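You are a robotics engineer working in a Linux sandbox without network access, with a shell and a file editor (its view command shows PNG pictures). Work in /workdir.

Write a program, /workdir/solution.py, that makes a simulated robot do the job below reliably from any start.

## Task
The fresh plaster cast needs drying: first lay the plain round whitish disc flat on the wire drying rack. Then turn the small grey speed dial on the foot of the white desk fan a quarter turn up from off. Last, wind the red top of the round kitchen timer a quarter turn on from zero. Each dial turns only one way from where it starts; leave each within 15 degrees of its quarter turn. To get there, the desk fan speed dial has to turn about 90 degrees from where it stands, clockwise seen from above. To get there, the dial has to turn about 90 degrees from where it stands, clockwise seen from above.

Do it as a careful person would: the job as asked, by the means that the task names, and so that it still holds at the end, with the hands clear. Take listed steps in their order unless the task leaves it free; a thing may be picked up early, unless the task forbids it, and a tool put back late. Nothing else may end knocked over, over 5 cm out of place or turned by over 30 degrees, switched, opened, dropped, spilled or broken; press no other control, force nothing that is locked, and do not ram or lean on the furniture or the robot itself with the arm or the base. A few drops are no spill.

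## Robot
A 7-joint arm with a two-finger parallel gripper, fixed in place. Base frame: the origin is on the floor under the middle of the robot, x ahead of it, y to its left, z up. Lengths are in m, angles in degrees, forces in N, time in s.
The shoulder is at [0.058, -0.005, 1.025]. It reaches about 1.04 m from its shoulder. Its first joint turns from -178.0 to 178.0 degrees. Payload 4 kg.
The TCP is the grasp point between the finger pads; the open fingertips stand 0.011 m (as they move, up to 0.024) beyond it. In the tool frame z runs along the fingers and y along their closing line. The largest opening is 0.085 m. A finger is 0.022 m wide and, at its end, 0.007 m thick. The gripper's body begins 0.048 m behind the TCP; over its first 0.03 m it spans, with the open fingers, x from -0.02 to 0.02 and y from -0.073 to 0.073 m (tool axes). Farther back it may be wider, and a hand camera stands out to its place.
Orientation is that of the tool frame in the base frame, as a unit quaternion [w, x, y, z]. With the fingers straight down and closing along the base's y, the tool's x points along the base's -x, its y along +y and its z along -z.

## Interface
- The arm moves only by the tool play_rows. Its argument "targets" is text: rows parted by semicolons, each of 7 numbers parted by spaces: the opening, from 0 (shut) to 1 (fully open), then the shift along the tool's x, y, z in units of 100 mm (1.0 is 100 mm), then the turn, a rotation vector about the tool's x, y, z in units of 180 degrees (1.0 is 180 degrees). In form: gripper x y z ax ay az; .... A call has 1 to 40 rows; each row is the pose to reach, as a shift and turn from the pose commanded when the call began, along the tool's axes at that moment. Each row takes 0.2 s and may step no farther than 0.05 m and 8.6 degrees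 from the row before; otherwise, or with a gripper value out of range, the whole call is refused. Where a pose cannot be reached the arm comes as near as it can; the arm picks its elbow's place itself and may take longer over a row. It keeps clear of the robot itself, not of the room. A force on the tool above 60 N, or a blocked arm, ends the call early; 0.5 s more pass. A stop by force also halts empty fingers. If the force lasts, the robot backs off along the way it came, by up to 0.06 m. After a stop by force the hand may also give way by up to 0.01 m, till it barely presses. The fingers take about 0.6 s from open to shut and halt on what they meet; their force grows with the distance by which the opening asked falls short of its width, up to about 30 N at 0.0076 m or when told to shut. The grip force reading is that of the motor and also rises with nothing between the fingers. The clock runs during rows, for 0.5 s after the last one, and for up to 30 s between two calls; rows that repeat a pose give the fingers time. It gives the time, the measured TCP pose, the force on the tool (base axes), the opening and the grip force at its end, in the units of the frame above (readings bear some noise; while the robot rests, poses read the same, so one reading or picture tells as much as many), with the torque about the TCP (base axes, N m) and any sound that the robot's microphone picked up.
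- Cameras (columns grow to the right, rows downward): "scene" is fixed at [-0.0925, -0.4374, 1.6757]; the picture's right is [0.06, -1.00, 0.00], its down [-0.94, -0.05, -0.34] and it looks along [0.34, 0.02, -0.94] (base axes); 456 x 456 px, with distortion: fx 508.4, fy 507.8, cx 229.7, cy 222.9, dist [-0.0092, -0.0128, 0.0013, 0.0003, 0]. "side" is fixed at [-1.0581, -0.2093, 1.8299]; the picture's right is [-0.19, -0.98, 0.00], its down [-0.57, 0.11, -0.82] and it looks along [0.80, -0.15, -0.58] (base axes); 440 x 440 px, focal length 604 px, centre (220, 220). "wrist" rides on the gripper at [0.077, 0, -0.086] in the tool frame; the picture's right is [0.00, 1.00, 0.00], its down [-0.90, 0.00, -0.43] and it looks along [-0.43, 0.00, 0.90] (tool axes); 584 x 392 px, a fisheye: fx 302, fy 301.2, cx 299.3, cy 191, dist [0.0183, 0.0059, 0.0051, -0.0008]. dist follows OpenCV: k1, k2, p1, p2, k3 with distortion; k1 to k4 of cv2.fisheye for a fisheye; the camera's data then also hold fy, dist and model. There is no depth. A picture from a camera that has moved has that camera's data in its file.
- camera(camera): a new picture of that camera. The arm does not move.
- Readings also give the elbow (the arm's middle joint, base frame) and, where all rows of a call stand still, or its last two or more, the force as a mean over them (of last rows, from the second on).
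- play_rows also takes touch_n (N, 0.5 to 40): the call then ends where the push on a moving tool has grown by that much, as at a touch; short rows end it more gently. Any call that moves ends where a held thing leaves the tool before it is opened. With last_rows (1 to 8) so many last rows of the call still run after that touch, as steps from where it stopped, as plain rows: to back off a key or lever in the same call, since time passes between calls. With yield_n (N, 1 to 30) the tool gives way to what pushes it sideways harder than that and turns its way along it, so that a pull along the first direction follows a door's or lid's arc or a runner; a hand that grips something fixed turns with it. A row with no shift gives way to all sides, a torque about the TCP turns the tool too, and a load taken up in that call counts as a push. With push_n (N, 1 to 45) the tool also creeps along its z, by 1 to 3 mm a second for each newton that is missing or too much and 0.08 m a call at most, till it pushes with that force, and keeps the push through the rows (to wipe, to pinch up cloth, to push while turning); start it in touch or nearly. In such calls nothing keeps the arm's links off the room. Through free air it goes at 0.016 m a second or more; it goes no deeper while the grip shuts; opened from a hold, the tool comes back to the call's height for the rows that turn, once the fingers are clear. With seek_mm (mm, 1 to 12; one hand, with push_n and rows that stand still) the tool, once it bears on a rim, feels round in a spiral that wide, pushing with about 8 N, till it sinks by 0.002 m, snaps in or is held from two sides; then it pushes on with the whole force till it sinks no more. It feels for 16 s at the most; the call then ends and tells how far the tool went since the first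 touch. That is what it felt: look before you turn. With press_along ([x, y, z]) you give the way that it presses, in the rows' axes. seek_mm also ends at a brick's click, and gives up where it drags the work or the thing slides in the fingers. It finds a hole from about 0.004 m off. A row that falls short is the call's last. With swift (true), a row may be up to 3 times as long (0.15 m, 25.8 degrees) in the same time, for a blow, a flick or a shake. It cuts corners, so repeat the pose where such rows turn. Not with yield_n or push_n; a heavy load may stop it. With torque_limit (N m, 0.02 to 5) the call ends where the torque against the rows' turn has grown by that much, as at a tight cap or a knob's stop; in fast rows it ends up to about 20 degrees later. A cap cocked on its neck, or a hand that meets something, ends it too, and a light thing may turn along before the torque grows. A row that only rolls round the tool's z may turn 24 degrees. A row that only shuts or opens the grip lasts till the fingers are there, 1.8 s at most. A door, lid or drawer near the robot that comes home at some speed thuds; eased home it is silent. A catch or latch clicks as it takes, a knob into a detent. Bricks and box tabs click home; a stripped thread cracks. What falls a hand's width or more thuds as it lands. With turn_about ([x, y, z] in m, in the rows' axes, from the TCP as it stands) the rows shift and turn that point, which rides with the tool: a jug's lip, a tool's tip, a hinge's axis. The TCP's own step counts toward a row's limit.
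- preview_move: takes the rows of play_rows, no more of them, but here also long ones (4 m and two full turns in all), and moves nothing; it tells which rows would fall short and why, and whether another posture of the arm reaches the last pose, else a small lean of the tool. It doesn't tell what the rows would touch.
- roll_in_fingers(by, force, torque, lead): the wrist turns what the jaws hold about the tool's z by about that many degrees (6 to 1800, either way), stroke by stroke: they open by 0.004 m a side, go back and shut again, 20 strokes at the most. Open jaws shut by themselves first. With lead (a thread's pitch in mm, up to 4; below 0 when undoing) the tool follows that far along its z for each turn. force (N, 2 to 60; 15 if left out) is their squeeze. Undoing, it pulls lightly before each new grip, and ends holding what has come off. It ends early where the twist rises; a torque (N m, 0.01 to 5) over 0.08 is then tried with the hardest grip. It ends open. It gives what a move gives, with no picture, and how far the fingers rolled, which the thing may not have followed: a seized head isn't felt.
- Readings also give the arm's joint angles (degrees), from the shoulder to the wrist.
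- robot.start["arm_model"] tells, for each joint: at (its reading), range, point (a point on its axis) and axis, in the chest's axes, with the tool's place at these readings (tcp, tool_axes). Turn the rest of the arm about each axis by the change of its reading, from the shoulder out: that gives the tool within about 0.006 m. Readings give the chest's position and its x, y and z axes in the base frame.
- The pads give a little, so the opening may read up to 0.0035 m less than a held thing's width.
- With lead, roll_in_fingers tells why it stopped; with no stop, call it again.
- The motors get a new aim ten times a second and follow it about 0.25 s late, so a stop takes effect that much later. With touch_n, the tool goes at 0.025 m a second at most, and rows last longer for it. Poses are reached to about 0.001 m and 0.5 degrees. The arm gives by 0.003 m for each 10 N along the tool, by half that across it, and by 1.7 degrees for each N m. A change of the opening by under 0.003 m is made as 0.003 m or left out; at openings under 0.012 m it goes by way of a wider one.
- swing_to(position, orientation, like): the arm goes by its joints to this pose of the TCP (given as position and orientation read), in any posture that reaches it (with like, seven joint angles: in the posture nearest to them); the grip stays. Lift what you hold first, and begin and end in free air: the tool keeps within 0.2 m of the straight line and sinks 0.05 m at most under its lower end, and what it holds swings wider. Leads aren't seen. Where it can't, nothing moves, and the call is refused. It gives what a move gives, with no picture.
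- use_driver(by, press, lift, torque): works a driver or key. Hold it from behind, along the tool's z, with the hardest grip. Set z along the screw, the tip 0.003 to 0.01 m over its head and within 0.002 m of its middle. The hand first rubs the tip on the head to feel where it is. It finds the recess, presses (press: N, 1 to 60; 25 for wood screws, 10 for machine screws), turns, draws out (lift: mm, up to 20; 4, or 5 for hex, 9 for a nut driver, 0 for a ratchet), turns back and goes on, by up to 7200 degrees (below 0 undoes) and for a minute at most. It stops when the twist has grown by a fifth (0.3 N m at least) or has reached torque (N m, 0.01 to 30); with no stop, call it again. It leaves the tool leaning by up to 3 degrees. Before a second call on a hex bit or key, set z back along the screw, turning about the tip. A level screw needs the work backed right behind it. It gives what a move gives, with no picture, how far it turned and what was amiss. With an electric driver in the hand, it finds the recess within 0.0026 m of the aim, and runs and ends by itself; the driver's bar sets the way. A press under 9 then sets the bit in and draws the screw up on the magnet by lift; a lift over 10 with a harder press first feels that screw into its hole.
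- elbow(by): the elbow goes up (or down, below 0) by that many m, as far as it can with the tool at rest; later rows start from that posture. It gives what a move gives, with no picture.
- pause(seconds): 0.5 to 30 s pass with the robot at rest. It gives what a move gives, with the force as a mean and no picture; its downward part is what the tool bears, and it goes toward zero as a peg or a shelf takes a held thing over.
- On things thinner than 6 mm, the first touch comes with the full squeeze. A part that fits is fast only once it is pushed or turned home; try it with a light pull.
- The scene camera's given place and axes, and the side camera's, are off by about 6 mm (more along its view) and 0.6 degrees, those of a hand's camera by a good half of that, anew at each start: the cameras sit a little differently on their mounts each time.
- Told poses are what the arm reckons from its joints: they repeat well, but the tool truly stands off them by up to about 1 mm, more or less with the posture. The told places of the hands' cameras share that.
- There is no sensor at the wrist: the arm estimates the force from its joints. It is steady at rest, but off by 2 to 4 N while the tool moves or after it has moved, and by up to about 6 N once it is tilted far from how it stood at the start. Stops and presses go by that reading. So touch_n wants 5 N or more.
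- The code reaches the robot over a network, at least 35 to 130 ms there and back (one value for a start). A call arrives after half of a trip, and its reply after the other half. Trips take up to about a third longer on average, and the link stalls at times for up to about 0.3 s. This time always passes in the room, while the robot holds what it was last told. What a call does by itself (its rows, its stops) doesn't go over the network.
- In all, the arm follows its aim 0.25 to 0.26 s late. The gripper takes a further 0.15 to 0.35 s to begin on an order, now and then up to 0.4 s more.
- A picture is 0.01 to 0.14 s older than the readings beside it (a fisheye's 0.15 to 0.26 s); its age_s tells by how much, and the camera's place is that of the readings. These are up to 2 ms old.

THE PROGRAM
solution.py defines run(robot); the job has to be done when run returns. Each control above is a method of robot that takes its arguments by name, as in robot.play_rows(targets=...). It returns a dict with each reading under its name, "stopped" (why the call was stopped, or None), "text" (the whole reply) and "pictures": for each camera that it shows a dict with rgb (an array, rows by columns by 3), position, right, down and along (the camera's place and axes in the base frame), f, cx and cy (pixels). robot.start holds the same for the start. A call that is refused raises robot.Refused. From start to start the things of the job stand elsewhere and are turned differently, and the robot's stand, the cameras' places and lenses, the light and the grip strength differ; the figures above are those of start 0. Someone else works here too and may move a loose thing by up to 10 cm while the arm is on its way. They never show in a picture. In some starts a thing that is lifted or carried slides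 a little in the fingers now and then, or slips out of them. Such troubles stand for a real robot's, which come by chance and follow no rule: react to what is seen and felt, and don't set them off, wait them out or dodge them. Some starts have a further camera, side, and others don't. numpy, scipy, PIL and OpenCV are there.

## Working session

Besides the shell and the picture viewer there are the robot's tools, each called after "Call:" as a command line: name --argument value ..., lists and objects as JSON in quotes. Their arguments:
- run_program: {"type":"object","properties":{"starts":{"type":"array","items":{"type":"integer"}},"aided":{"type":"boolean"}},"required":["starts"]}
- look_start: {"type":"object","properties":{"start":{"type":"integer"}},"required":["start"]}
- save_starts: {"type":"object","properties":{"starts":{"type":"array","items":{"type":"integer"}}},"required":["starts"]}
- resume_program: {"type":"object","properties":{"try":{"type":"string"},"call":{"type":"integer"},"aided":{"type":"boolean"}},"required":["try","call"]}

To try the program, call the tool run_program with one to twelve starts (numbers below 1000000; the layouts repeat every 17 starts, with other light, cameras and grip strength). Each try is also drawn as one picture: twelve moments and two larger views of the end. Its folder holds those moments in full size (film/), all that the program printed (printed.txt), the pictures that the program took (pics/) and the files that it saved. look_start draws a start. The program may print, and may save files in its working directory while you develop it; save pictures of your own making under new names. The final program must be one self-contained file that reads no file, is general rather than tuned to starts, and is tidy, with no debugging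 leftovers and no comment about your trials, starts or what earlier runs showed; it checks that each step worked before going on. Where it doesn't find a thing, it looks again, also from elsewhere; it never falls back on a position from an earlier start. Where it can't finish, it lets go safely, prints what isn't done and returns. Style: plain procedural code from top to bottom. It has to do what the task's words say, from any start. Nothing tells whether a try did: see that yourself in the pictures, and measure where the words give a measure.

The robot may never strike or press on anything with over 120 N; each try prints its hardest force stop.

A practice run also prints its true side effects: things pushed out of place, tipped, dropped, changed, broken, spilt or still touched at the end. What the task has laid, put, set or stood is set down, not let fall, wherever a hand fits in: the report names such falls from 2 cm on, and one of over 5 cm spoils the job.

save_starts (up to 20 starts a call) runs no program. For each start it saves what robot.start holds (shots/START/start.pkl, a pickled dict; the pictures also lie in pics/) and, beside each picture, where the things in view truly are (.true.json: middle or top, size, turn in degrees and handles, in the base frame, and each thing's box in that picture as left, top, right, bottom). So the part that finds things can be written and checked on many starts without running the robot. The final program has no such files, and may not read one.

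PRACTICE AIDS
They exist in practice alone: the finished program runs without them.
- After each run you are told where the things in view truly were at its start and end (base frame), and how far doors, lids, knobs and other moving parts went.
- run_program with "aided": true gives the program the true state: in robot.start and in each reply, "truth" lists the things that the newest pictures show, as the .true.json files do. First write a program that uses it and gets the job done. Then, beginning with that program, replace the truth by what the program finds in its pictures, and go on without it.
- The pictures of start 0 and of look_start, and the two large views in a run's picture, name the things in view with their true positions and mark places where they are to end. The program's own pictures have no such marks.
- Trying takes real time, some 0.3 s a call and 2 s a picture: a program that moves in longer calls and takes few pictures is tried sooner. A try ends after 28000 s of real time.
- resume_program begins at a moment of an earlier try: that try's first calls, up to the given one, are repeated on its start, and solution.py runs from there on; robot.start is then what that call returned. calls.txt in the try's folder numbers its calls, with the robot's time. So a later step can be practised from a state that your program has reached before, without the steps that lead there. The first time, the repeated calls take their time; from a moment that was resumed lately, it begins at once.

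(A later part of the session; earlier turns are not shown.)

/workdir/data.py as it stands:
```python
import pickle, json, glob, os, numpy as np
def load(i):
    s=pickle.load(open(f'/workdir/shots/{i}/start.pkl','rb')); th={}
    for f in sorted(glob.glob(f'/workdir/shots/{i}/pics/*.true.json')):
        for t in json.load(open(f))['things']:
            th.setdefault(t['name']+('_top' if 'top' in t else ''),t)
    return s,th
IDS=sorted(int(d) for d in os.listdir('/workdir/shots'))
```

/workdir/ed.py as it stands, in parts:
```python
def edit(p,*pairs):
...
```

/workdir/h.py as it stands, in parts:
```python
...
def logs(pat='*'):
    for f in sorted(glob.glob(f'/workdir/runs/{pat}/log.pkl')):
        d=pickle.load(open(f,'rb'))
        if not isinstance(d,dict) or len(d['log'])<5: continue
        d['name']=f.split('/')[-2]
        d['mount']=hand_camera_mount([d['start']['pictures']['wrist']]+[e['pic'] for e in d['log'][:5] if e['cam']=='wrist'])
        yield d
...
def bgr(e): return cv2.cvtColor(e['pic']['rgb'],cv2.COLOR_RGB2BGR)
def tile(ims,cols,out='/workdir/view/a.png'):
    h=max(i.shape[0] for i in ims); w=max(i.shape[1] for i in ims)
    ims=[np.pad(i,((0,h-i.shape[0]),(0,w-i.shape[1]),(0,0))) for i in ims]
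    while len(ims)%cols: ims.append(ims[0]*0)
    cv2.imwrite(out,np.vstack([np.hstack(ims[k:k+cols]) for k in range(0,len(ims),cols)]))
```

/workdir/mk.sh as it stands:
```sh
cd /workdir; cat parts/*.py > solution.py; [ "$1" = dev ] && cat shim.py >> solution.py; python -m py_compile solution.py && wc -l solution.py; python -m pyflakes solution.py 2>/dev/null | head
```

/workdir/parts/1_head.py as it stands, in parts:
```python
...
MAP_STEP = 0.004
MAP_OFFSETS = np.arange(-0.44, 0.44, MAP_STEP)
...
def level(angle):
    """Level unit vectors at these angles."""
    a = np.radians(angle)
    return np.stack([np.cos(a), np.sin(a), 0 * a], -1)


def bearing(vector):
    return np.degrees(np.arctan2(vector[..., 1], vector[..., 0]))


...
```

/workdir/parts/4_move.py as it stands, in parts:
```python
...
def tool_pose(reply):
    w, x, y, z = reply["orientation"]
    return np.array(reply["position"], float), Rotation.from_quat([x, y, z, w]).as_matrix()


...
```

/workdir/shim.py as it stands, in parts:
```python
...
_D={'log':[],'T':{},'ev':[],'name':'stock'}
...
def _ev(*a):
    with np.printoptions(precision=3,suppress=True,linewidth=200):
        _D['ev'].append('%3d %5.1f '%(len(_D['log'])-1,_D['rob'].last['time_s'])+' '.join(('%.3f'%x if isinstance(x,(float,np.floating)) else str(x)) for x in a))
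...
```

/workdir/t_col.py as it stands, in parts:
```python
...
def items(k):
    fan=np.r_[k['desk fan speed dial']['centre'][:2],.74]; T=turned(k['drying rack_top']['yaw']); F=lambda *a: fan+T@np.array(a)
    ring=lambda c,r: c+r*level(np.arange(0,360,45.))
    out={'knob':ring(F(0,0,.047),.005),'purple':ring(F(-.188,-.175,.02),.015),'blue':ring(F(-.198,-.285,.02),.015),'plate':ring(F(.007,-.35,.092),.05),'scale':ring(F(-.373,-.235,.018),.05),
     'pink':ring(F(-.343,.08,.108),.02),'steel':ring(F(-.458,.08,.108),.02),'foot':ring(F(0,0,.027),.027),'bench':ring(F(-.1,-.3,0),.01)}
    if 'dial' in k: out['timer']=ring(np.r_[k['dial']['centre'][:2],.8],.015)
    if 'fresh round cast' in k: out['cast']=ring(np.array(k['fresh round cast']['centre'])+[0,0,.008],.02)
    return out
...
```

```bash
cd /workdir && sed -n 800,1171p solution.py
```

```text
        place, yaw, score = max(map(spot_fan, views + [scene]), key=lambda found: found[2])
        if score < 0.85:
            continue
        job["fan"], job["fan_yaw"] = place, yaw
        swing_round(job, bearing(fan_point(job, -0.22, 0.0, 0.0) - base), yaw)
        look(job)
        front = look_at(job, fan_point(job, -0.08, -0.03, 0.03), [0.38], [22.0, 30.0], yaw + 170.0)
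        if fit_fan(job, [front], 0.04):
            job["map_middle"] = fan_point(job, -0.15, -0.1, 0.0)
            return front, scene
    raise GiveUp("the fan wasn't found")


def take_stock(job):
    """Find the fan and the rack, and note where the cast and the timer seem to be."""
    front, scene = find_fan(job)
    for name, thing, z in (("cast", CAST, BENCH_Z + CAST_H / 2), ("timer", TIMER, BENCH_Z)):
        state, score = max((find_upright([view], thing, job["map_middle"], 0.4, z) for view in (front, scene)),
                           key=lambda found: found[1])
        job[name] = state if score > thing["clear"] else None
    for spot in places_to_search(job, find_rack([front], job["map_middle"], 0.25)[0]):
        if update_rack(job, survey(job, spot - 0.08 * level(job["fan_yaw"])), spot, 0.2):
            return
    raise GiveUp("the drying rack wasn't found")


def update_rack(job, views, centre, reach):
    """Keep this sighting of the rack if it is the clearest yet, or if it clearly shows the rack somewhere else."""
    place, yaw, score = find_rack(views, centre, reach)
    if score > job["rack_score"] or (score > RACK_CLEAR and np.linalg.norm(place - job["rack"]) > 0.04):
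        job["rack"], job["rack_yaw"], job["rack_score"] = place, yaw, score
    return score > RACK_CLEAR


def update_timer(job, views, centre, reach):
    state, score = find_upright(views, TIMER, centre, reach, BENCH_Z)
    if score > TIMER["clear"]:
        job["timer"] = state
    return score > TIMER["clear"]


def locate_cast(job):
    for spot in places_to_search(job, job["cast"]):
        views = survey(job, spot)
        update_timer(job, views, spot, 0.3)
        update_rack(job, views, job["rack"], 0.11)
        state, score = find_cast(views, spot, 0.25)
        if score > CAST["clear"]:
            job["cast"] = state
            return
    raise GiveUp("the cast wasn't found")


def locate_timer(job):
    for spot in places_to_search(job, job["timer"]):
        if update_timer(job, survey(job, spot), spot, 0.25):
            return
    raise GiveUp("the timer wasn't found")


# ---------------------------------------------------------------- reaching for things

def grip_poses(centre, headings, leans, along, across=0.0):
    """Poses that have the centre this far along the fingers, and this far across them toward the camera."""
    axes = hand_axes(headings, leans)
    return np.c_[centre - along * axes[..., 2] - np.reshape(across, (-1, 1)) * axes[..., 0], headings, leans]


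def dislike(job, headings, leans):
    """An extra cost for grips like those that have met with something."""
    return sum(6.0 * np.exp(-(wrap(headings - heading) / 25) ** 2 - ((leans - lean) / 15) ** 2)
               for heading, lean in job["blocked"])


def close_in(job, name, thing, route):
    """Follow a route to its last pose, watching the thing on the way.

    If it is no longer where it was, or the hand meets with something, draw back and return False.
    """
    if not follow(job, route[:-1]):
        return False
    planned, views = job[name], []
    near, around = (planned + upright(places_near(np.zeros(2), reach, 0.004), 0.0) for reach in (0.008, 0.13))
    for distance in (0.035, 0.0):
        views.append(look(job))
        (state, score), (_, best) = (find_round(views[-1:], thing, states, FLAT_SPREAD) for states in (near, around))
        if score < max(thing["clear"], best - 0.1) or np.linalg.norm(state - planned) > 0.007:
            break
        job[name] = state = settle(views, thing, state, FLAT_SPREAD)
        if not move(job, backed_off(shifted(route[-1], (state - planned)[:3]), distance), 0.005, touch_n=9):
            job["blocked"].append(route[-1, 3:])
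            break
    else:
        return True
    move(job, route[-2])
    return False


# ---------------------------------------------------------------- the cast

def lean_along(state, headings):
    """The leans at which the fingers point along the cast's axis."""
    axis = axis_of(state)
    return -np.degrees(np.arctan2(level(headings) @ axis, axis[2]))


def route_to_cast(job):
    """A route to a grip on the cast's rim, with the fingertips just short of its underside."""
    headings, leans = grid(headings_round(job, 10.0), np.arange(-50.0, 41.0, 10.0)).T
    axis, askew = axis_of(job["cast"]), leans - lean_along(job["cast"], headings)
    twist, slant = np.abs(level(headings + 90.0) @ axis), np.sin(np.radians(askew))
    rise = 0.0025 + np.abs(slant) * (0.011 - 0.008 * np.abs(slant)) - CAST_H / 2
    grips = grip_poses(job["cast"][:3] + rise[:, None] * axis, headings, leans, tip_reach(2 * CAST_R), 0.008 * slant)
    extra = (askew / 35) ** 2 + 8 * twist + dislike(job, headings, leans)
    fit = (twist < 0.25) & (np.abs(askew) < 45)
    touch = ("cast", "bench") + (("rack",) if job["cast"][2] > BENCH_Z + CAST_H else ())
    return route_to(job, [backed_off(grips[fit], 0.09), grips[fit]], extra[fit], touch=touch)


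def slides_into_open(job):
    """Short slides of the cast, best first: those that meet nothing, and end in the open and near the rack."""
    lengths, ways = grid([0.04, 0.07, 0.1], np.arange(0.0, 360.0, 15.0)).T
    slides = lengths[:, None] * level(ways)
    paths = job["cast"][:3] + slides[:, None] * np.linspace(0.0, 1.0, 12)[:, None]
    gaps = np.minimum(from_low_things(job, paths, ("cast", "bench")), from_clutter(job, paths)) - CAST_R
    cost = np.linalg.norm(paths[:, -1] - job["rack"], axis=1) + 3 * np.maximum(0.045 - gaps[:, -1], 0)
    cost += 100 * np.maximum(np.minimum(gaps[:, 0], 0.01) - gaps.min(1), 0)
    return slides[np.argsort(cost)]


def route_to_slide(job, slide):
    """A route that brings the shut fingertips just over the cast's top, and from there along the slide."""
    axis = axis_of(job["cast"])
    ahead = (slide - (slide @ axis) * axis) / np.linalg.norm(slide)
    spot = job["cast"][:3] + 0.018 * ahead + (CAST_H / 2 + 0.003) * axis
    headings, leans = grid(headings_round(job, 10.0), np.arange(-50.0, 51.0, 10.0)).T
    presses = grip_poses(spot, headings, leans, tip_reach(0.0), 0.011 * np.sign(leans))
    extra = (leans / 50) ** 2 + dislike(job, headings, leans)
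    legs = [backed_off(presses, 0.09), presses, shifted(presses, slide)]
    return route_to(job, legs, extra, opening=0.0, touch=("cast",))


def slide_cast(job):
    """Draw the cast out of a spot that is too tight for the open fingers, with the shut ones on its top."""
    for slide in slides_into_open(job)[:6]:
        route = route_to_slide(job, slide)
        if route is None:
            continue
        set_opening(job, 0.0)
        if close_in(job, "cast", CAST, route[:-1]):
            height = job["pose"][2]
            press_down(job, 7.0)
            if move(job, shifted(job["pose"], slide), 0.006):
                job["cast"] = job["cast"] + upright(slide, 0.0)
            move(job, np.r_[job["pose"][:2], height + 0.005, job["pose"][3:]])
            move(job, backed_off(job["pose"], 0.09))
        set_opening(job, MAX_OPENING)
        return
    raise GiveUp("there is no free way to the cast")


def route_to_rack(job, cast):
    """A low route that brings the held cast just over the rack, as level as the hand can hold it there."""
    pose, side = job["pose"], level(job["rack_yaw"] + 90.0)
    goal = job["rack"] + 0.03 * side * np.sign(side @ level(job["fan_yaw"] + 90.0)) + CARRY_H * UP
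    headings, tilts, aside, up = grid(headings_round(job, 15.0), [-15.0, 0.0, 15.0],
                                      np.arange(-0.08, 0.081, 0.04), [0.0, 0.03]).T
    leans = pose[4] - lean_along(cast, pose[3]) + tilts
    axes = hand_axes(pose[3], pose[4])
    places = goal + 0.0006 * np.abs(tilts)[:, None] * UP - hand_axes(headings, leans) @ ((cast[:3] - pose[:3]) @ axes)
    ends = np.c_[places, headings, leans]
    bends = shifted((pose + ends) / 2, aside[:, None] * level(bearing(goal - cast[:3]) + 90.0) + up[:, None] * UP)
    laid = shifted(ends, -0.012 * UP)
    rim = cast[:3] + 0.027 * np.cross(axis_of(cast), level(np.arange(0.0, 360.0, 30.0)))
    load = np.c_[(rim - pose[:3]) @ axes, np.full(len(rim), 0.008)]
    return best_route(job, [bends, ends, laid, backed_off(laid, 0.09)], np.abs(tilts) / 5 + 100 * up,
                      MAX_OPENING, ("rack",), load)


def carry_cast(job):
    """Lift the gripped cast and carry it over the rack, for as long as it stays held."""
    cast, job["cast"] = job["cast"], None
    lift = max(BENCH_Z + CARRY_H + CAST_R * np.linalg.norm(cast[3:]) - cast[2], 0.012) * UP
    if move(job, shifted(job["pose"], lift), 0.015) and holds_something(job):
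        route = route_to_rack(job, shifted(cast, lift))
        if route is not None:
            follow(job, route[:2], step=0.025)


def set_down(job):
    """If the hand holds the cast, lower it till it rests on something."""
    if holds_something(job):
        move(job, shifted(job["pose"], (BENCH_Z + 0.005 - job["pose"][2]) * UP), 0.002, touch_n=6)


def let_go(job):
    set_opening(job, MAX_OPENING)
    move(job, backed_off(job["pose"], 0.09))


def lies_on_rack(job):
    state = job["cast"]
    within = np.abs((state[:3] - job["rack"]) @ turned(job["rack_yaw"]))[:2] < RACK_HALF - CAST_R + 0.005
    return within.all() and abs(state[2] - BENCH_Z - RACK_H - CAST_H / 2) < 0.007 and np.linalg.norm(state[3:]) < 0.1


def lay_cast(job):
    for _ in range(10):
        locate_cast(job)
        if lies_on_rack(job):
            return
        route = route_to_cast(job)
        if route is None:
            slide_cast(job)
        elif close_in(job, "cast", CAST, route):
            set_opening(job, 0.0)
            if holds(job, 2 * CAST_R):
                carry_cast(job)
                set_down(job)
            job["cast"] = upright(job["pose"], BENCH_Z + CAST_H / 2)
            let_go(job)
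    raise GiveUp("the cast doesn't stay on the rack")


# ---------------------------------------------------------------- the dials

def route_to_dial(job, centre, angle, strokes, leans, along, touch, rise=0.0):
    """A route to a grip on a dial from which the hand can sweep its share of the angle, and the number of strokes.

    The more the hand leans, the higher it grips, by up to rise.
    """
    headings, leans, counts = grid(headings_round(job, 5.0), leans, strokes).T
    centres = centre + rise * np.abs(np.sin(np.radians(leans)))[:, None] * UP
    sweep = [grip_poses(centres, headings - share * angle / counts, leans, along) for share in np.linspace(0, 1, 5)]
    extra = (leans / 25) ** 2 + 2 * counts + dislike(job, headings, leans)
    route = route_to(job, [backed_off(sweep[0], 0.07)] + sweep, extra, touch=touch)
    return (None, 0) if route is None else (route[:4], round(angle / (route[3, 3] - route[-1, 3])))


def sweep_about(job, centre, angle):
    """Turn the hand clockwise about the vertical through the centre; True if it got all the way."""
    turns = np.linspace(0.0, angle, int(abs(angle) / 4.5) + 2)[1:]
    places = [centre + turned(-turn) @ (job["pose"][:3] - centre) for turn in turns]
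    return play(job, np.c_[places, job["pose"][3] - turns, np.full(len(turns), job["pose"][4])])


def read_fan_dial(job):
    """Look at the fan's dial from close by: the way its pointer points."""
    views = []
    for _ in range(4):
        view = look_at(job, job["fan"] + KNOB_H * UP, [0.17, 0.2], [44.0, 52.0], job["fan_yaw"] + 180.0,
                       unlike=views, drops=[0.0, 12.0])
        knob, score = find_upright([view], KNOB, job["fan"], 0.01, BENCH_Z)
        pointer, clearness = pointer_bearing(view, knob[:3])
        if score > KNOB["clear"] and clearness > 0.07:
            job["fan"] = knob[:3]
            return pointer
        views.append(view)
        fit_fan(job, views, 0.12)
    raise GiveUp("the pointer of the fan's dial can't be read")


def turn_fan_dial(job):
    job["blocked"] = []
    off, missing = read_fan_dial(job), 90.0
    for _ in range(4):
        centre = job["fan"] + KNOB_H * UP
        set_opening(job, 0.05)
        least = int(np.ceil(abs(missing) / 31))
        route, strokes = route_to_dial(job, centre, missing, (least, least + 2, 3 * least), [45.0, 47.0, 49.0],
                                       0.015, ("fan",))
        if route is None:
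            raise GiveUp("there is no free way to the fan's dial")
        if follow(job, route[:-1]) and move(job, route[-1], 0.005, touch_n=9):
            for stroke in range(strokes):
                set_opening(job, 0.0)
                went = holds(job, 2 * KNOB_R) and sweep_about(job, centre, missing / strokes)
                set_opening(job, 0.05)
                if not (went and sweep_about(job, centre, -missing / strokes)):
                    break
        else:
            job["blocked"].append(route[-1, 3:])
        move(job, backed_off(job["pose"], 0.06))
        set_opening(job, MAX_OPENING)
        missing = 90.0 - wrap(off - read_fan_dial(job))
        if abs(missing) < 9.0:
            return
    raise GiveUp("the fan's dial doesn't come to its quarter turn")


def read_timer_mark(job, likely):
    """The way that the red mark on the timer's body points, or None if it can't be seen from any side."""
    for turn in (0.0, 90.0, -90.0, 180.0):
        view = look_at(job, job["timer"][:3] + 0.03 * UP, [0.2, 0.25, 0.3], [30.0, 40.0], likely + turn,
                       drops=[0.0, 20.0, 38.0])
        mark = mark_bearing(view, job["timer"][:3]) if update_timer(job, [view], job["timer"], 0.02) else None
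        if mark is not None:
            return mark
    return None


def wind_stroke(job, angle):
    """Grip the timer's top and turn it, pressing down so that its body stays put. Returns how far it was turned."""
    start = job["pose"]
    set_opening(job, 0.0)
    if holds(job, 2 * TIMER_R):
        press_down(job, 14.0)
        sweep_about(job, job["timer"][:3], angle)
        move(job, shifted(job["pose"], (start[2] - job["pose"][2]) / 2 * UP))
    set_opening(job, MAX_OPENING)
    move(job, np.r_[job["pose"][:2], start[2], job["pose"][3:]])
    return start[3] - job["pose"][3]


def timer_reading(job, wound, began):
    """Where the timer stands, as it has been running down since the winding began."""
    return 0.0 if began is None else wound - TIMER_RATE * (job["reply"]["time_s"] - began)


def wind_timer(job):
    job["blocked"] = []
    wound, began = 0.0, None
    for _ in range(8):
        locate_timer(job)
        mark = read_timer_mark(job, job["fan_yaw"] - 90.0)
        centre = job["timer"][:3] + TIMER_GRIP * UP
        missing = 94.0 - timer_reading(job, wound, began)
        route, strokes = route_to_dial(job, centre, missing, (1, 2, 3), np.arange(-40.0, 41.0, 10.0), 0.012,
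                                       ("timer",), 0.011)
        if route is None:
            raise GiveUp("there is no free way to the timer")
        if not close_in(job, "timer", TIMER, route):
            continue
        began = began or job["reply"]["time_s"]
        for stroke in range(strokes):
            wound += wind_stroke(job, missing / strokes)
            if stroke == strokes - 1 or not sweep_about(job, job["timer"][:3], job["pose"][3] - route[-1, 3]):
                break
        move(job, backed_off(job["pose"], 0.07))
        now = None if mark is None else read_timer_mark(job, mark)
        wound -= 0.0 if now is None else wrap(mark - now)
        if abs(timer_reading(job, wound, began) - 90.0) < 7.0:
            return
    raise GiveUp("the timer doesn't come to its quarter turn")


# ---------------------------------------------------------------- the job

def stand_clear(job):
    """End with the hand well above the rack, and see that the cast still lies there."""
    view = look_at(job, job["cast"][:3], [0.3], [16.0, 30.0])
    if find_upright([view], CAST, job["cast"], 0.012, job["cast"][2])[1] < CAST["clear"]:
        lay_cast(job)


def run(robot):
    job = {"robot": robot, "arm": arm_model(robot.start), "pose": np.zeros(5), "opening": MAX_OPENING,
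           "finger_pictures": [robot.start["pictures"]["wrist"]], "mount": (CAMERA_PLACE, CAMERA_AXES),
           "fan": None, "rack": None, "rack_score": RACK_CLEAR, "cast": None, "timer": None,
           "clutter": None, "tops": 0.0, "blocked": []}
    take_reading(job, robot.start)
    to_do = ["lay the cast on the rack", "turn the fan's dial", "wind the timer", "leave the cast on the rack"]
    try:
        take_stock(job)
        for step in (lay_cast, turn_fan_dial, wind_timer, stand_clear):
            step(job)
            to_do.pop(0)
    except (GiveUp, robot.Refused) as reason:
        print(f"Stopped: {reason}. Not done: {', '.join(to_do)}.")
        if job["opening"] < MAX_OPENING:
            set_down(job)
            let_go(job)
```

```bash
cd /workdir && cp solution.py solution_clean_v1.py && cat shim.py && echo ------- && cat lg.py && echo ------ && cat h.py && echo ----- && cat sim.py && echo ---- && cat ed.py && cat evs.sh; ls
```

```text
# ---- development shim
import pickle, time
_D={'log':[],'T':{},'ev':[],'name':'stock'}
class _Rob:
    def __init__(s,r): s.r=r; s.start=r.start; s.Refused=r.Refused; s.last=r.start
    def __getattr__(s,n):
        f=getattr(s.r,n)
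        def g(**k):
            out=f(**k)
            for t in out.get('truth') or []: _D['T'][t['name']+('_top' if 'top' in t else '')]=t
            if n=='camera':
                import inspect
                fs=[x.function for x in inspect.stack()[1:6] if x.function not in('look','look_at','w','g')]
                _D['log'].append(dict(name=fs[0],cam=k['camera'],pic=out['pictures'][k['camera']],reply={a:b for a,b in s.last.items() if a not in('truth','pictures','text')},known=dict(_D['T'])))
            else:
                s.last=out
                if out.get('sound') or 'sound' in out['text'] or 'heard' in out['text']: _ev('SOUND',out.get('sound'),out['text'][-150:].replace('\n','|'))
                if out.get('stopped'): _ev('STOP',out['stopped'][:70],out['ft_force'])
                elif np.linalg.norm(out['ft_force'])>11: _ev('force',np.round(out['ft_force']))
            return out
        return g
def _ev(*a):
    with np.printoptions(precision=3,suppress=True,linewidth=200):
        _D['ev'].append('%3d %5.1f '%(len(_D['log'])-1,_D['rob'].last['time_s'])+' '.join(('%.3f'%x if isinstance(x,(float,np.floating)) else str(x)) for x in a))
def _wrap(name,show):
    f=globals()[name]
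    def w(*a,**k):
        t=time.time(); out=f(*a,**k); _ev(name,*show(a,out),'(%.1fs)'%(time.time()-t)); return out
    globals()[name]=w
_n={id(CAST):'CAST',id(KNOB):'KNOB',id(FOOT):'FOOT',id(TIMER):'TIMER'}
_key={'CAST':'fresh round cast','KNOB':'desk fan speed dial','FOOT':'desk fan','TIMER':'dial'}
def _err(n,st):
    t=_D['T'].get(_key[n])
    return ('err',((st[:3]-t['centre'])*1000).round(1)[:3 if n=='CAST' else 2],'tilt %.0f/%s'%(np.degrees(np.arcsin(min(1,np.linalg.norm(st[3:])))),t.get('tilt')) if n=='CAST' else '') if t else (st,)
_wrap('find_round',lambda a,o:(_n[id(a[1])],len(a[0]),o[1],*_err(_n[id(a[1])],o[0])))
_wrap('spot_fan',lambda a,o:o); _wrap('find_rack',lambda a,o:o); _wrap('best_route',lambda a,o:(None if o is None else o[-1],))
_wrap('slide_cast',lambda a,o:()); _wrap('set_down',lambda a,o:(a[0]['pose'],)); _wrap('close_in',lambda a,o:(o,)); _wrap('pointer_bearing',lambda a,o:(*o,_D['T'].get('desk fan speed dial',{}).get('now')))
_wrap('mark_bearing',lambda a,o:(o,_D['T'].get('dial',{}).get('now'),_D['T'].get('kitchen timer',{}).get('yaw'))); _wrap('press_down',lambda a,o:(a[0]['reply']['ft_force'],a[0]['pose'],a[0]['reply']['position'])); _wrap('timer_reading',lambda a,o:(o,))
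_wrap('set_opening',lambda a,o:(o,)); _wrap('lies_on_rack',lambda a,o:(o,))
_mc=map_clutter
def map_clutter(job,views):
    _mc(job,views); _D.setdefault('maps',[]).append((len(_D['log']),job['map_middle'],np.float16(job['tops'])))
_run=run
def run(robot):
    _D['rob']=_Rob(robot)
    for t in robot.start.get('truth') or []: _D['T'][t['name']+('_top' if 'top' in t else '')]=t
    try: _run(_D['rob'])
    finally:
        open('ev.txt','w').write('\n'.join(_D['ev'])+'\n')
        pickle.dump(dict(log=_D['log'],start=robot.start,maps=_D.get('maps')),open('log.pkl','wb'))
-------
import pickle,sys,numpy as np
from base import *
def show(run,a=0,b=999):
    d=pickle.load(open(f'runs/{run}/log.pkl','rb'))
    for i,e in list(enumerate(d['log']))[a:b]:
        r=e['reply']; p,R=pose_of(r); h=np.degrees(np.arctan2(R[1,1],R[0,1]))-90; l=np.degrees(np.arctan2(R[:2,2]@[np.cos(np.radians(h)),np.sin(np.radians(h))],-R[2,2]))
        c=e['known'].get('fresh round cast',{})
        print(i,e['name'],r['time_s'],p.round(3),round(h),round(l),np.round(r['joint angles']).astype(int),r['gripper_width'],np.round(r['ft_force'],0),c.get('centre'),c.get('tilt'),(r['stopped'] or '')[:40])
if __name__=='__main__': show(sys.argv[1],*map(int,sys.argv[2:]))
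def mont(run,idx,out='view/a.png',cols=3,k=0.75):
    import cv2
    d=pickle.load(open(f'runs/{run}/log.pkl','rb')); ims=[]
    for i in idx:
        e=d['log'][i]; im=cv2.resize(cv2.cvtColor(e['pic']['rgb'],cv2.COLOR_RGB2BGR),(int(584*k),int(392*k)),interpolation=cv2.INTER_AREA)
        cv2.putText(im,f"{i} {e['name']}",(5,18),0,.55,(0,200,0),2); ims.append(im)
    while len(ims)%cols: ims.append(ims[0]*0)
    cv2.imwrite(out,np.vstack([np.hstack(ims[j:j+cols]) for j in range(0,len(ims),cols)]))
------
import glob,pickle,os,numpy as np,cv2,time
np.set_printoptions(precision=2,suppress=True,linewidth=200)
for f in sorted(glob.glob('/workdir/parts/[1-4]*.py')): exec(compile(open(f).read(),f,'exec'),globals())
def logs(pat='*'):
    for f in sorted(glob.glob(f'/workdir/runs/{pat}/log.pkl')):
        d=pickle.load(open(f,'rb'))
        if not isinstance(d,dict) or len(d['log'])<5: continue
        d['name']=f.split('/')[-2]
        d['mount']=hand_camera_mount([d['start']['pictures']['wrist']]+[e['pic'] for e in d['log'][:5] if e['cam']=='wrist'])
        yield d
def V(d,e):
    if 'view' not in e: e['view']=hand_view(e['pic'],e['reply'],d['mount']) if e['cam']=='wrist' else make_view(e['pic'])
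    return e['view']
def named(d,*names): return [e for e in d['log'] if e['name'] in names]
def bgr(e): return cv2.cvtColor(e['pic']['rgb'],cv2.COLOR_RGB2BGR)
def tile(ims,cols,out='/workdir/view/a.png'):
    h=max(i.shape[0] for i in ims); w=max(i.shape[1] for i in ims)
    ims=[np.pad(i,((0,h-i.shape[0]),(0,w-i.shape[1]),(0,0))) for i in ims]
    while len(ims)%cols: ims.append(ims[0]*0)
    cv2.imwrite(out,np.vstack([np.hstack(ims[k:k+cols]) for k in range(0,len(ims),cols)]))
-----
import glob,pickle,numpy as np,cv2,time
np.set_printoptions(precision=3,suppress=True,linewidth=220)
for f in sorted(glob.glob('/workdir/parts/[1-5]*.py')): exec(compile(open(f).read(),f,'exec'),globals())
from data import load
BOXES=[(0.007,-0.35,.085,.075,.098),(-.188,-.175,.04,.04,.04),(-.198,-.285,.04,.04,.04),(-.373,-.235,.085,.11,.03),(-.343,.08,.048,.048,.112),(-.458,.08,.048,.048,.112)]
def true_job(i):
    while 'desk fan' not in load(i)[1]: i+=17
    s,th=load(i)
    k=np.array(th['desk fan speed dial']['centre']) if 'desk fan speed dial' in th else None
    f=th['desk fan']; yaw=f['yaw']; 
    if k is None: k=np.array(f['centre'])-0.062*level(yaw)
    k[2]=BENCH_Z
    job=dict(arm=arm_model(s),fan=k,fan_yaw=bearing(np.array(f['centre'])-k),blocked=[],opening=MAX_OPENING)
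    job['rack']=fan_point(job,-.148,.05,0); job['rack_yaw']=job['fan_yaw']
    job['map_middle']=fan_point(job,-.15,-.1,0)
    P=(np.dstack(np.meshgrid(MAP_OFFSETS,MAP_OFFSETS,[0],indexing='ij'))+job['map_middle']-k)@turned(job['fan_yaw'])
    tops=np.zeros(P.shape[:2])
    for u,v,a,b,h in BOXES:
        r=0.012
        tops=np.maximum(tops,h*(np.hypot(np.maximum(np.abs(P[...,0]-u)-a+r,0),np.maximum(np.abs(P[...,1]-v)-b+r,0))<r))
    job['tops']=tops; job['clutter']=ndimage.distance_transform_edt(np.arange(0.0,0.2,MAP_STEP)>=tops[...,None],MAP_STEP)
    L=i%17
    T={7:(-.08,-.173),12:(-.052,-.206),14:(-.23,-.387),16:(-.093,-.179),13:(-.069,-.22)}.get(L,(-.257,-.145))
    C={0:(-.058,-.178),1:(-.028,-.192),2:(-.068,-.162),3:(-.025,-.166),4:(-.053,-.198),5:(-.053,-.209),6:(.023,-.209),8:(-.057,-.192),9:(-.038,-.22),10:(-.03,-.165),11:(-.048,-.213),15:(-.092,-.178),13:(.044,-.185)}.get(L,(-.158,-.09))
    job['timer']=upright(fan_point(job,*T,0),BENCH_Z); job['T']=T; job['C']=C
    put_cast(job,*C); put_hand(job,np.r_[fan_point(job,-.16,-.1,.24),job['fan_yaw']-20,20])
    return job
def put_cast(job,u,v): job['cast']=upright(fan_point(job,u,v,0),BENCH_Z+CAST_H/2)
def put_hand(job,pose):
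    d=bearing(pose[:3]-job['arm']['points'][0])
    seed=np.radians([[wrap(d),20,0,80,0,80,wrap(pose[3]-d-180)]])
    j=reach_for(job['arm'],seed,pose[None],20)[0]
    job['pose']=pose; job['reply']={'joint angles':np.degrees(j),'gripper_width':MAX_OPENING}
def free_spot(job,u,v):
    if np.hypot(u-.062,v)<.105+.037: return False
    if np.hypot(u-job['T'][0],v-job['T'][1])<.068: return False
    for a,b,c,d,h in BOXES+[(-.148,.05,.073,.092,0)]:
        if np.hypot(max(abs(u-a)-c,0),max(abs(v-b)-d,0))<.039: return False
    return u<.2
----
def edit(p,*pairs):
    p='/workdir/'+p
    s=open(p).read()
    for a,b in pairs:
        if isinstance(a,tuple):
            i=s.index(a[0]); j=s.index(a[1],i); s=s[:i]+b+s[j:]
        else:
            assert a in s,a; s=s.replace(a,b)
    open(p,'w').write(s)
# brief event log
for d in "$@"; do echo "== $d"; grep -v "best_route \[\|set_opening 0.085\|set_opening 0.05\| force \[\|FOOT\|spot_fan\|set_opening 0.028\|set_opening 0.06[12]" $d/ev.txt | sed 's/ ([0-9.]*s)//; s/find_round //; s/: the force on the tool changed.*\[/ touch [/' | cut -c1-120; done
__pycache__
base.py
clear.py
data.py
ed.py
evs.sh
exp.py
fing.py
grid.py
h.py
kin.py
lg.py
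marg.py
mk.sh
mont.py
old
parts
pics
plan_t.py
rect.py
runs
s_dbg.py
s_map.py
s_map2.py
s_map3.py
s_seq.py
s_t.py
shim.py
shim_slide.py
shots
sim.py
solution.py
solution_clean_v1.py
start0
summ.py
t_a.py
t_clut.py
t_col.py
t_fan.py
t_knob.py
t_mark.py
t_prof.py
t_ptr.py
t_rack.py
t_red.py
t_rk.py
t_round.py
t_show.py
t_side.py
t_smooth.py
t_smooth2.py
t_smooth3.py
view
```

```bash
cd /workdir && python - <<'E'
from ed import edit
edit('shim.py',
("                s.last=out\n","                s.last=out\n                _D.setdefault('calls',[]).append((n,k,{a:b for a,b in out.items() if a not in('truth','pictures','text')}))\n"),
("            for t in out.get('truth') or []: _D['T'][t['name']+('_top' if 'top' in t else '')]=t\n",
"""            for t in out.get('truth') or []:
                nm=t['name']+('_top' if 'top' in t else ''); o=_D['T'].get(nm)
                if o and 'centre' in t and 'centre' in o and nm not in('mixing stick','fresh round cast') and np.linalg.norm(np.subtract(t['centre'],o['centre']))>0.0035: _ev('MOVED',nm,o['centre'],t['centre'])
                _D['T'][nm]=t
"""),
("maps=_D.get('maps'))","maps=_D.get('maps'),calls=_D.get('calls'))"))
E
sh mk.sh dev
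```

```text
1227 solution.py
```

Call:
run_program --starts '[1009]' --aided true

```text
start 1009: the program ran to its end; ended at 217 s after 130 calls; force stops 0; side effects: none; picture: runs/020_start1009/film.png
truly, at the start (base frame, m): fresh round cast middle [0.679, -0.374, 0.748], turned -87.0 degrees; drying rack top [0.375, -0.311, 0.771], turned 45.0 degrees; desk fan speed dial middle [0.515, -0.242, 0.781], turned to 0.0 degrees (shut 0.0, open 120.0); dial middle [0.436, -0.526, 0.788], turned to 0.0 degrees (shut 0.0, open 355.0); alginate jar lid middle [0.216, -0.428, 0.842], turned 45.0 degrees; desk fan vanes middle [0.525, -0.231, 1.006], turned to -0.0 degrees (shut 0.0, open 360.0); plaster jar lid middle [0.134, -0.509, 0.842], turned 45.0 degrees; alginate jar middle [0.216, -0.428, 0.792], turned 45.0 degrees; desk fan head middle [0.576, -0.181, 1.006], turned to 0.0 degrees (shut 0.0, open 25.0); drying rack middle [0.374, -0.311, 0.756], turned 45.0 degrees; plaster jar middle [0.134, -0.509, 0.792], turned 45.0 degrees; mixing stick middle [0.216, -0.579, 0.811], turned 45.0 degrees; mixing stick middle [0.232, -0.595, 0.811], turned 45.0 degrees; powder spoon middle [0.325, -0.488, 0.749], turned 49.0 degrees
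truly, at the end (base frame, m): fresh round cast middle [0.353, -0.29, 0.779], turned -43.0 degrees; drying rack top [0.375, -0.311, 0.771], turned 45.0 degrees; desk fan speed dial middle [0.515, -0.242, 0.781], turned to 89.7 degrees (shut 0.0, open 120.0); dial middle [0.437, -0.527, 0.788], turned to 92.0 degrees (shut 0.0, open 355.0); desk fan vanes middle [0.525, -0.231, 1.006], turned to 22044.8 degrees (shut 0.0, open 360.0); drying rack middle [0.374, -0.311, 0.756], turned 45.0 degrees; desk fan head middle [0.576, -0.181, 1.006], turned to 0.2 degrees (shut 0.0, open 25.0); alginate jar lid middle [0.196, -0.448, 0.842], turned 42.0 degrees; powder spoon middle [0.325, -0.488, 0.749], turned 49.0 degrees; alginate jar middle [0.196, -0.448, 0.792], turned 42.0 degrees; desk fan middle [0.558, -0.198, 0.876], turned 45.0 degrees; kitchen timer middle [0.437, -0.527, 0.757], turned 45.0 degrees; square mould middle [0.505, -0.499, 0.755], turned 53.0 degrees; mixing stick middle [0.216, -0.579, 0.811], turned 45.0 degrees; plaster jar lid middle [0.112, -0.525, 0.842], turned 43.0 degrees; mixing stick middle [0.232, -0.595, 0.811], turned 45.0 degrees
truly, parts that move: desk fan speed dial turns from 0 (shut) to 120 (open) degrees: 0 at the start, 0 to 89.7 on the way, 89.7 at the end; dial turns from 0 (shut) to 355 (open) degrees: 0 at the start, 0 to 93.6 on the way, 92 at the end; desk fan vanes turns from 0 (shut) to 360 (open) degrees: -0 at the start, -0 to 22044.8 on the way, 22044.8 at the end; desk fan head turns from 0 (shut) to 25 (open) degrees: 0 at the start, 0 to 0.2 on the way, 0.2 at the end; vibrator plate slides from 0 (shut) to 3 (open) mm: -0 at the start, -0 to -0 on the way, -0 at the end; vibrator speed dial turns from -80 (shut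) to 80 (open) degrees: -80 at the start, -80 to -80 on the way, -80 at the end; kitchen scale tare button slides from 0 (shut) to 2 (open) mm: -0 at the start, -0 to -0 on the way, -0 at the end
```

```bash
cd /workdir && cut -c1-170 runs/020_start1009/ev.txt | head -80; python - <<'E'
import pickle,numpy as np
from sim import *
d=pickle.load(open('runs/020_start1009/log.pkl','rb'))
for i,(n,k,r) in enumerate(d['calls'][:48]):
    p,R=tool_pose(r); h=bearing(R[:,1])-90; l=np.degrees(np.arctan2(R[:,2]@level(h),-R[2,2]))
    print(i,n,r['time_s'],p,round(h),round(l),np.round(r['joint angles']).astype(int),np.round(r['ft_force'],1),r['gripper_width'],np.round(r['elbow'],2))
E
```

```text
  0   1.2 spot_fan [ 0.495 -0.234  0.74 ] 45.000 1.214 (0.4s)
  1   5.6 best_route [ 0.413 -0.339  1.048 30.     8.   ] (0.1s)
  2   9.3 find_round KNOB 1 0.518 err [-0.4 -0.4]  (0.0s)
  2   9.3 find_round FOOT 1 0.429 err [-0.3  0.3]  (0.0s)
  2   9.3 find_round CAST 1 0.320 err [-0.   0.3  0. ] tilt 0/0 (0.3s)
  2   9.3 find_round CAST 1 0.428 err [-19.   11.5   0. ] tilt 0/0 (0.3s)
  2   9.3 find_round TIMER 1 0.588 err [-0.2 -0. ]  (0.2s)
  2   9.3 find_round TIMER 1 0.609 err [-17.9   7.6]  (0.2s)
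  2   9.3 find_rack [ 0.376 -0.311  0.74 ] 45.000 0.466 (2.1s)
  2   9.3 best_route [ 0.305 -0.376  1.023 30.     2.   ] (0.3s)
  3  15.5 best_route [  0.244  -0.348   0.928 -15.     30.   ] (0.2s)
  4  19.4 best_route [ 0.3   -0.443  0.928 75.    30.   ] (0.3s)
  5  24.2 find_rack [ 0.374 -0.311  0.74 ] 45.000 0.496 (2.2s)
  5  24.2 best_route [ 0.605 -0.418  0.928 45.    30.   ] (0.2s)
  6  31.6 best_route [ 0.531 -0.397  0.986 15.    30.   ] (0.3s)
  7  37.4 best_route [ 0.605 -0.418  0.928 45.    30.   ] (0.2s)
  8  40.5 find_round TIMER 3 0.000 err [-75.6 163. ]  (0.3s)
  8  40.5 find_rack [ 0.418 -0.352  0.74 ] 45.000 0.112 (1.2s)
  8  40.5 find_round CAST 3 0.470 err [0.2 0.2 0. ] tilt 0/0 (0.4s)
  8  40.5 find_round CAST 3 0.236 err [-27.2 -13.3  31. ] tilt 0/0 (0.4s)
  8  40.5 find_round CAST 3 0.487 err [ 0.1  0.1 -0.2] tilt 3/0 (0.2s)
  8  40.5 lies_on_rack False (0.0s)
  8  40.5 best_route [ 0.673 -0.374  0.762  5.    40.   ] (0.5s)
  9  51.5 find_round CAST 1 0.425 err [0.4 0.4 0. ] tilt 0/0 (0.0s)
  9  51.5 find_round CAST 1 0.425 err [0.4 0.4 0. ] tilt 0/0 (0.1s)
 10  56.0 find_round CAST 1 0.566 err [0.5 0.  0. ] tilt 0/0 (0.0s)
 10  56.0 find_round CAST 1 0.566 err [0.5 0.  0. ] tilt 0/0 (0.1s)
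 10  58.5 close_in True (10.2s)
 10  60.3 set_opening 0.070 (1.3s)
 10  61.7 best_route [ 0.311 -0.339  0.865 50.    40.   ] (0.2s)
 10  69.1 STOP stopped in row 10: the force on the tool changed by as much as was ask [0.1, 0.5, -2.2]
 10  69.1 set_down [ 0.349 -0.295  0.793 49.854 39.984] (2.2s)
 10  70.3 set_opening 0.085 (0.8s)
 10  70.3 MOVED alginate jar lid [0.214, -0.428, 0.842] [0.196, -0.448, 0.842]
 10  70.3 MOVED alginate jar [0.214, -0.428, 0.792] [0.196, -0.448, 0.792]
 10  70.3 MOVED plaster jar lid [0.134, -0.509, 0.842] [0.112, -0.525, 0.842]
 10  70.3 MOVED plaster jar [0.134, -0.509, 0.792] [0.112, -0.525, 0.792]
 10  71.7 best_route [ 0.298 -0.355  0.928 49.854 30.   ] (0.3s)
 11  74.2 best_route [  0.272  -0.281   0.928 -10.146  30.   ] (0.3s)
 12  79.8 best_route [  0.345  -0.29    0.946 124.854   2.   ] (0.3s)
 13  86.0 find_round TIMER 3 0.596 err [0.3 0.1]  (0.3s)
 13  86.0 find_rack [ 0.375 -0.31   0.74 ] 45.000 0.378 (1.3s)
 13  86.0 find_round CAST 3 0.208 err [ -26.9 -240.4  -31. ] tilt 0/0 (0.4s)
 13  86.0 find_round CAST 3 0.380 err [-0.2 -0.1  0. ] tilt 0/0 (0.4s)
 13  86.0 find_round CAST 3 0.348 err [-1.3  2.3 -7.3] tilt 11/0 (0.2s)
 13  86.0 lies_on_rack True (0.0s)
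 13  86.0 best_route [ 0.486 -0.276  0.887 49.854 38.   ] (0.3s)
 14  96.5 find_round KNOB 1 0.452 err [-0.5  0.3]  (0.0s)
 14  96.5 pointer_bearing 46.000 0.362 0.000 (0.0s)
 14  98.1 set_opening 0.050 (0.7s)
 14  98.1 best_route [ 0.506 -0.249  0.794 39.854 47.   ] (0.6s)
 14 109.6 set_opening 0.028 (1.4s)
 14 112.9 set_opening 0.050 (1.2s)
 14 116.3 set_opening 0.028 (1.0s)
 14 118.3 SOUND None t the tool's z of: [140.0, -310.0]|chest position: [-0.0003, 0.0, 1.0247]|chest axes: [[1.0, 0.0, 0.0], [0.0, 1.0, 0.0], [0.0, 0.0, 1.0]]|heard: clic
 14 119.6 set_opening 0.050 (1.3s)
 14 123.0 set_opening 0.028 (1.2s)
 14 126.3 set_opening 0.050 (0.9s)
 14 130.8 set_opening 0.085 (1.0s)
 14 130.8 best_route [ 0.481 -0.27   0.887 39.854 38.   ] (0.3s)
 15 137.8 find_round KNOB 1 0.424 err [-0.3  0.5]  (0.0s)
 15 137.8 pointer_bearing -46.000 0.244 89.700 (0.0s)
 15 137.8 best_route [ 0.441 -0.522  0.946 39.854  2.   ] (0.2s)
 16 143.1 best_route [  0.373  -0.481   0.928 -35.146  30.   ] (0.3s)
 17 148.6 best_route [  0.47   -0.51    0.942 204.854  16.   ] (0.3s)
 18 163.3 find_round TIMER 3 0.647 err [-0.1  0.1]  (0.3s)
 18 163.3 best_route [  0.455  -0.548   0.852 129.854  -4.   ] (0.9s)
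 19 173.8 find_round TIMER 1 0.650 err [ 0.4 -0.3]  (0.0s)
 19 173.8 mark_bearing -45.000 0.000 45.000 (0.0s)
 19 173.8 timer_reading 0.000 (0.0s)
 19 173.8 best_route [  0.434  -0.526   0.8   -19.146  10.   ] (4.8s)
 20 182.2 find_round TIMER 1 0.651 err [-0.2 -0.1]  (0.0s)
 20 182.2 find_round TIMER 1 0.651 err [-0.2 -0.1]  (0.0s)
 21 185.8 find_round TIMER 1 0.654 err [ 0.1 -0.3]  (0.0s)
 21 185.8 find_round TIMER 1 0.654 err [ 0.1 -0.3]  (0.0s)
 21 188.1 close_in True (7.8s)
 21 190.8 set_opening 0.061 (1.8s)
 21 193.3 force [-3.  1. 10.]
 21 194.1 force [-4.  2. 13.]
 21 195.0 force [-3.  2. 16.]
0 play_rows 1.2 [ 0.194 -0.245  1.169] 0 0 [ -60   -5    2   88    0   96 -118] [-0.4 -0.1 -0.6] 0.0852 [0.04 0.03 1.44]
1 swing_to 4.5 [ 0.234 -0.244  1.149] 45 0 [-54  -2   0  89   0  93 -80] [-0.6 -0.1 -1.4] 0.0852 [0.05 0.01 1.44]
2 pause 5.6 [ 0.234 -0.244  1.149] 45 0 [-54  -2   0  89   0  93 -80] [-0.4 -0.1 -1.4] 0.0852 [0.05 0.01 1.44]
3 play_rows 8.2 [ 0.414 -0.339  1.048] 30 8 [-48  24   1  76  -8  79 -99] [-0.4  0.4 -3.1] 0.0852 [ 0.17 -0.13  1.41]
4 pause 9.3 [ 0.413 -0.339  1.048] 30 8 [-48  24   1  76  -8  78 -99] [-1.   0.  -3.1] 0.0852 [ 0.17 -0.13  1.41]
5 play_rows 14.4 [ 0.305 -0.376  1.023] 30 2 [-57  20   3  86  -4  74 -90] [-0.2  0.1 -2.4] 0.0852 [ 0.14 -0.12  1.42]
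6 pause 15.5 [ 0.305 -0.376  1.023] 30 2 [-56  20   3  86  -3  74 -90] [ 0.1 -0.1 -2.4] 0.0852 [ 0.14 -0.12  1.42]
7 play_rows 18.3 [ 0.244 -0.348  0.928] -15 30 [-79  14   6 125 -48  41 -73] [-1.  -0.1 -0.7] 0.0852 [ 0.08 -0.1   1.43]
8 pause 19.4 [ 0.244 -0.348  0.928] -15 30 [-79  14   6 125 -48  41 -73] [-1.1 -0.2 -0.9] 0.0852 [ 0.08 -0.1   1.43]
9 play_rows 23.1 [ 0.3   -0.443  0.928] 75 30 [-74  51  -5  57 -13  97 -34] [-0.3 -0.8 -2.2] 0.0852 [ 0.15 -0.32  1.29]
10 pause 24.2 [ 0.3   -0.443  0.929] 75 30 [-74  51  -5  57 -13  97 -34] [ 0.5 -0.7 -2.2] 0.0852 [ 0.15 -0.31  1.29]
11 play_rows 30.5 [ 0.605 -0.418  0.928] 45 30 [-51  62  -3  34 -27  87 -83] [ 0.4 -2.4 -1.5] 0.0852 [ 0.29 -0.29  1.22]
12 pause 31.6 [ 0.605 -0.418  0.928] 45 30 [-51  62  -3  34 -27  87 -83] [ 0.5 -2.5 -1.5] 0.0852 [ 0.29 -0.29  1.22]
13 play_rows 33.6 [ 0.606 -0.418  0.94 ] 45 30 [-51  61  -3  32 -27  89 -84] [-0.4 -2.3 -2.9] 0.0852 [ 0.29 -0.29  1.23]
14 play_rows 35.2 [ 0.53  -0.397  0.94 ] 15 30 [-54  39   1  79 -35  56 -92] [-1.  -1.  -2.4] 0.0852 [ 0.21 -0.22  1.35]
15 play_rows 36.3 [ 0.531 -0.398  0.986] 15 30 [-53  36   1  74 -32  62 -97] [-1.5 -1.7 -2.1] 0.0852 [ 0.2  -0.2   1.36]
16 pause 37.4 [ 0.531 -0.398  0.986] 15 30 [-53  36   1  74 -33  62 -97] [-1.7 -1.6 -2.1] 0.0852 [ 0.2  -0.2   1.36]
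17 play_rows 39.4 [ 0.605 -0.418  0.929] 45 30 [-51  62  -3  33 -27  88 -84] [ 0.3 -2.2 -2.3] 0.0852 [ 0.29 -0.29  1.22]
18 pause 40.5 [ 0.605 -0.418  0.928] 45 30 [-51  62  -3  33 -27  88 -84] [ 0.7 -1.8 -2.6] 0.0852 [ 0.29 -0.29  1.22]
19 play_rows 46.3 [ 0.374 -0.385  0.97 ] 45 0 [-46  29   8  83  -4  69 -80] [-0.7  1.1 -0.4] 0.0852 [ 0.2  -0.15  1.39]
20 play_rows 48.1 [ 0.374 -0.385  0.97 ] 5 0 [ -39   29   19   83  -10   69 -116] [-1.1  2.  -1.3] 0.0852 [ 0.22 -0.14  1.39]
21 play_rows 50.4 [ 0.615 -0.38   0.832] 5 40 [-57  51 -15  87 -49  27 -84] [-0.3 -0.3 -1.1] 0.0852 [ 0.23 -0.28  1.29]
22 pause 51.5 [ 0.615 -0.38   0.831] 5 40 [-57  51 -16  87 -49  26 -84] [-0.8 -0.1 -1.6] 0.0852 [ 0.23 -0.28  1.29]
23 play_rows 54.8 [ 0.651 -0.376  0.789] 5 40 [-54  57 -16  83 -50  23 -84] [-1.6 -2.3 -1.4] 0.0852 [ 0.26 -0.29  1.25]
24 pause 56.0 [ 0.651 -0.376  0.789] 5 40 [-54  57 -16  83 -50  23 -84] [-1.5 -2.2 -1.4] 0.0852 [ 0.26 -0.29  1.25]
25 play_rows 58.5 [ 0.672 -0.374  0.762] 5 40 [-52  61 -16  79 -50  22 -84] [-2.4 -0.8 -2.7] 0.0852 [ 0.28 -0.29  1.23]
26 play_rows 60.3 [ 0.673 -0.375  0.762] 5 40 [-52  61 -15  79 -50  22 -84] [-2.4 -0.7 -3. ] 0.0699 [ 0.28 -0.29  1.23]
27 play_rows 61.7 [ 0.673 -0.374  0.808] 5 40 [-50  56 -12  79 -49  27 -89] [ 0.6 -2.4 -3.8] 0.0699 [ 0.28 -0.27  1.26]
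28 play_rows 64.2 [ 0.491 -0.412  0.808] 28 40 [-71  56 -15  80 -37  51 -64] [-0.8 -0.7 -2.2] 0.0699 [ 0.16 -0.33  1.26]
29 play_rows 66.5 [ 0.349 -0.295  0.809] 50 40 [-82  49 -18 100 -26  55 -43] [ 2.3  0.4 -3.5] 0.0699 [ 0.1  -0.31  1.3 ]
30 play_rows 69.1 [ 0.349 -0.295  0.793] 50 40 [-82  51 -18 101 -27  53 -42] [ 0.1  0.5 -2.2] 0.0699 [ 0.1  -0.32  1.29]
31 play_rows 70.3 [ 0.349 -0.295  0.793] 50 40 [-82  51 -18 101 -27  54 -42] [ 0.3  0.3 -2.7] 0.0852 [ 0.1  -0.32  1.29]
32 play_rows 71.7 [ 0.311 -0.339  0.863] 50 40 [-86  45 -15  93 -24  68 -44] [ 0.6 -0.5 -1.6] 0.0852 [ 0.08 -0.3   1.32]
33 play_rows 73.1 [ 0.299 -0.355  0.929] 50 30 [-82  34 -12  91 -20  72 -51] [ 0.  -1.9 -0.3] 0.0852 [ 0.09 -0.24  1.37]
34 pause 74.2 [ 0.298 -0.355  0.928] 50 30 [-82  34 -12  91 -20  72 -51] [ 0.  -1.8 -1.1] 0.0852 [ 0.09 -0.24  1.37]
35 play_rows 75.5 [ 0.298 -0.354  0.941] 50 30 [-82  34 -14  90 -19  74 -52] [ 1.2 -1.1 -2.4] 0.0852 [ 0.08 -0.23  1.38]
36 play_rows 77.9 [ 0.272 -0.281  0.94 ] -10 30 [-84   7  -7 131 -46  38 -77] [-1.2 -2.3 -0.9] 0.0852 [ 0.06 -0.05  1.44]
37 play_rows 78.7 [ 0.272 -0.282  0.928] -10 30 [-84   9  -7 132 -48  36 -74] [-1.8  1.1 -1. ] 0.0852 [ 0.06 -0.07  1.44]
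38 pause 79.8 [ 0.272 -0.282  0.928] -10 30 [-84   9  -7 132 -48  36 -74] [-1.8  1.2 -0.9] 0.0852 [ 0.06 -0.07  1.44]
39 play_rows 84.9 [ 0.346 -0.291  0.946] -235 2 [-66  24 -28  99  12  62 -21] [-1.8  1.2 -2.4] 0.0852 [ 0.12 -0.16  1.41]
40 pause 86.0 [ 0.346 -0.291  0.946] -235 2 [-66  24 -28  99  12  62 -21] [-2.   1.1 -2.1] 0.0852 [ 0.12 -0.16  1.41]
41 play_rows 90.7 [ 0.375 -0.386  0.971] -235 0 [-66  32 -25  81  14  70 -15] [-1.9 -0.9 -0.1] 0.0852 [ 0.14 -0.2   1.38]
42 play_rows 93.5 [ 0.374 -0.385  0.97 ] 50 0 [-56  29  -8  82   4  69 -82] [-1.7  1.9  0. ] 0.0852 [ 0.17 -0.17  1.39]
43 play_rows 95.3 [ 0.486 -0.277  0.887] 50 38 [-68  45 -24  88 -24  59 -66] [-0.5 -1.9 -2.4] 0.0852 [ 0.16 -0.28  1.32]
44 pause 96.5 [ 0.486 -0.276  0.887] 50 38 [-68  45 -24  88 -24  59 -66] [-0.3 -1.8 -2.5] 0.0852 [ 0.16 -0.28  1.32]
45 play_rows 98.1 [ 0.486 -0.276  0.887] 50 38 [-68  45 -24  88 -24  59 -66] [-0.4 -1.9 -2.1] 0.0504 [ 0.16 -0.28  1.33]
46 play_rows 100.6 [ 0.374 -0.384  0.971] 50 0 [-56  29  -8  82   4  69 -82] [-2.   0.4 -2. ] 0.0504 [ 0.17 -0.17  1.39]
47 play_rows 101.9 [ 0.374 -0.384  0.97 ] 70 0 [-58  30 -12  82   6  69 -64] [-0.9 -0.3 -1. ] 0.0504 [ 0.16 -0.18  1.39]
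```

```bash
cd /workdir && cat > s_m4.py <<'E'
import pickle,sys,numpy as np,cv2
from h import *
d=next(logs(sys.argv[1]))
ims=[]
for n,mid,tops in d['maps']:
    im=cv2.applyColorMap(np.uint8(np.clip(np.float32(tops)/0.13,0,1)*255),cv2.COLORMAP_JET)
    im=cv2.resize(im,None,fx=2,fy=2,interpolation=cv2.INTER_NEAREST)
    for nm,t in d['log'][-1]['known'].items():
        if 'centre' in t and ('jar' in nm or 'pot' in nm):
            t=next(e['known'][nm] for e in d['log'] if nm in e['known'])
            c=((np.array(t['centre'][:2])-mid[:2])-MAP_OFFSETS[0])/MAP_STEP*2
            cv2.circle(im,(int(c[1]),int(c[0])),24,(255,255,255),1)
    cv2.putText(im,str(n),(5,18),0,.6,(255,255,255),2)
    ims.append(im)
tile(ims,4,'/workdir/view/a.png')
tile([cv2.resize(bgr(e),None,fx=.75,fy=.75) for e in d['log'][2:9]],4,'/workdir/view/b.png')
E
python s_m4.py 020_start1009
```

```text
(no output)
```

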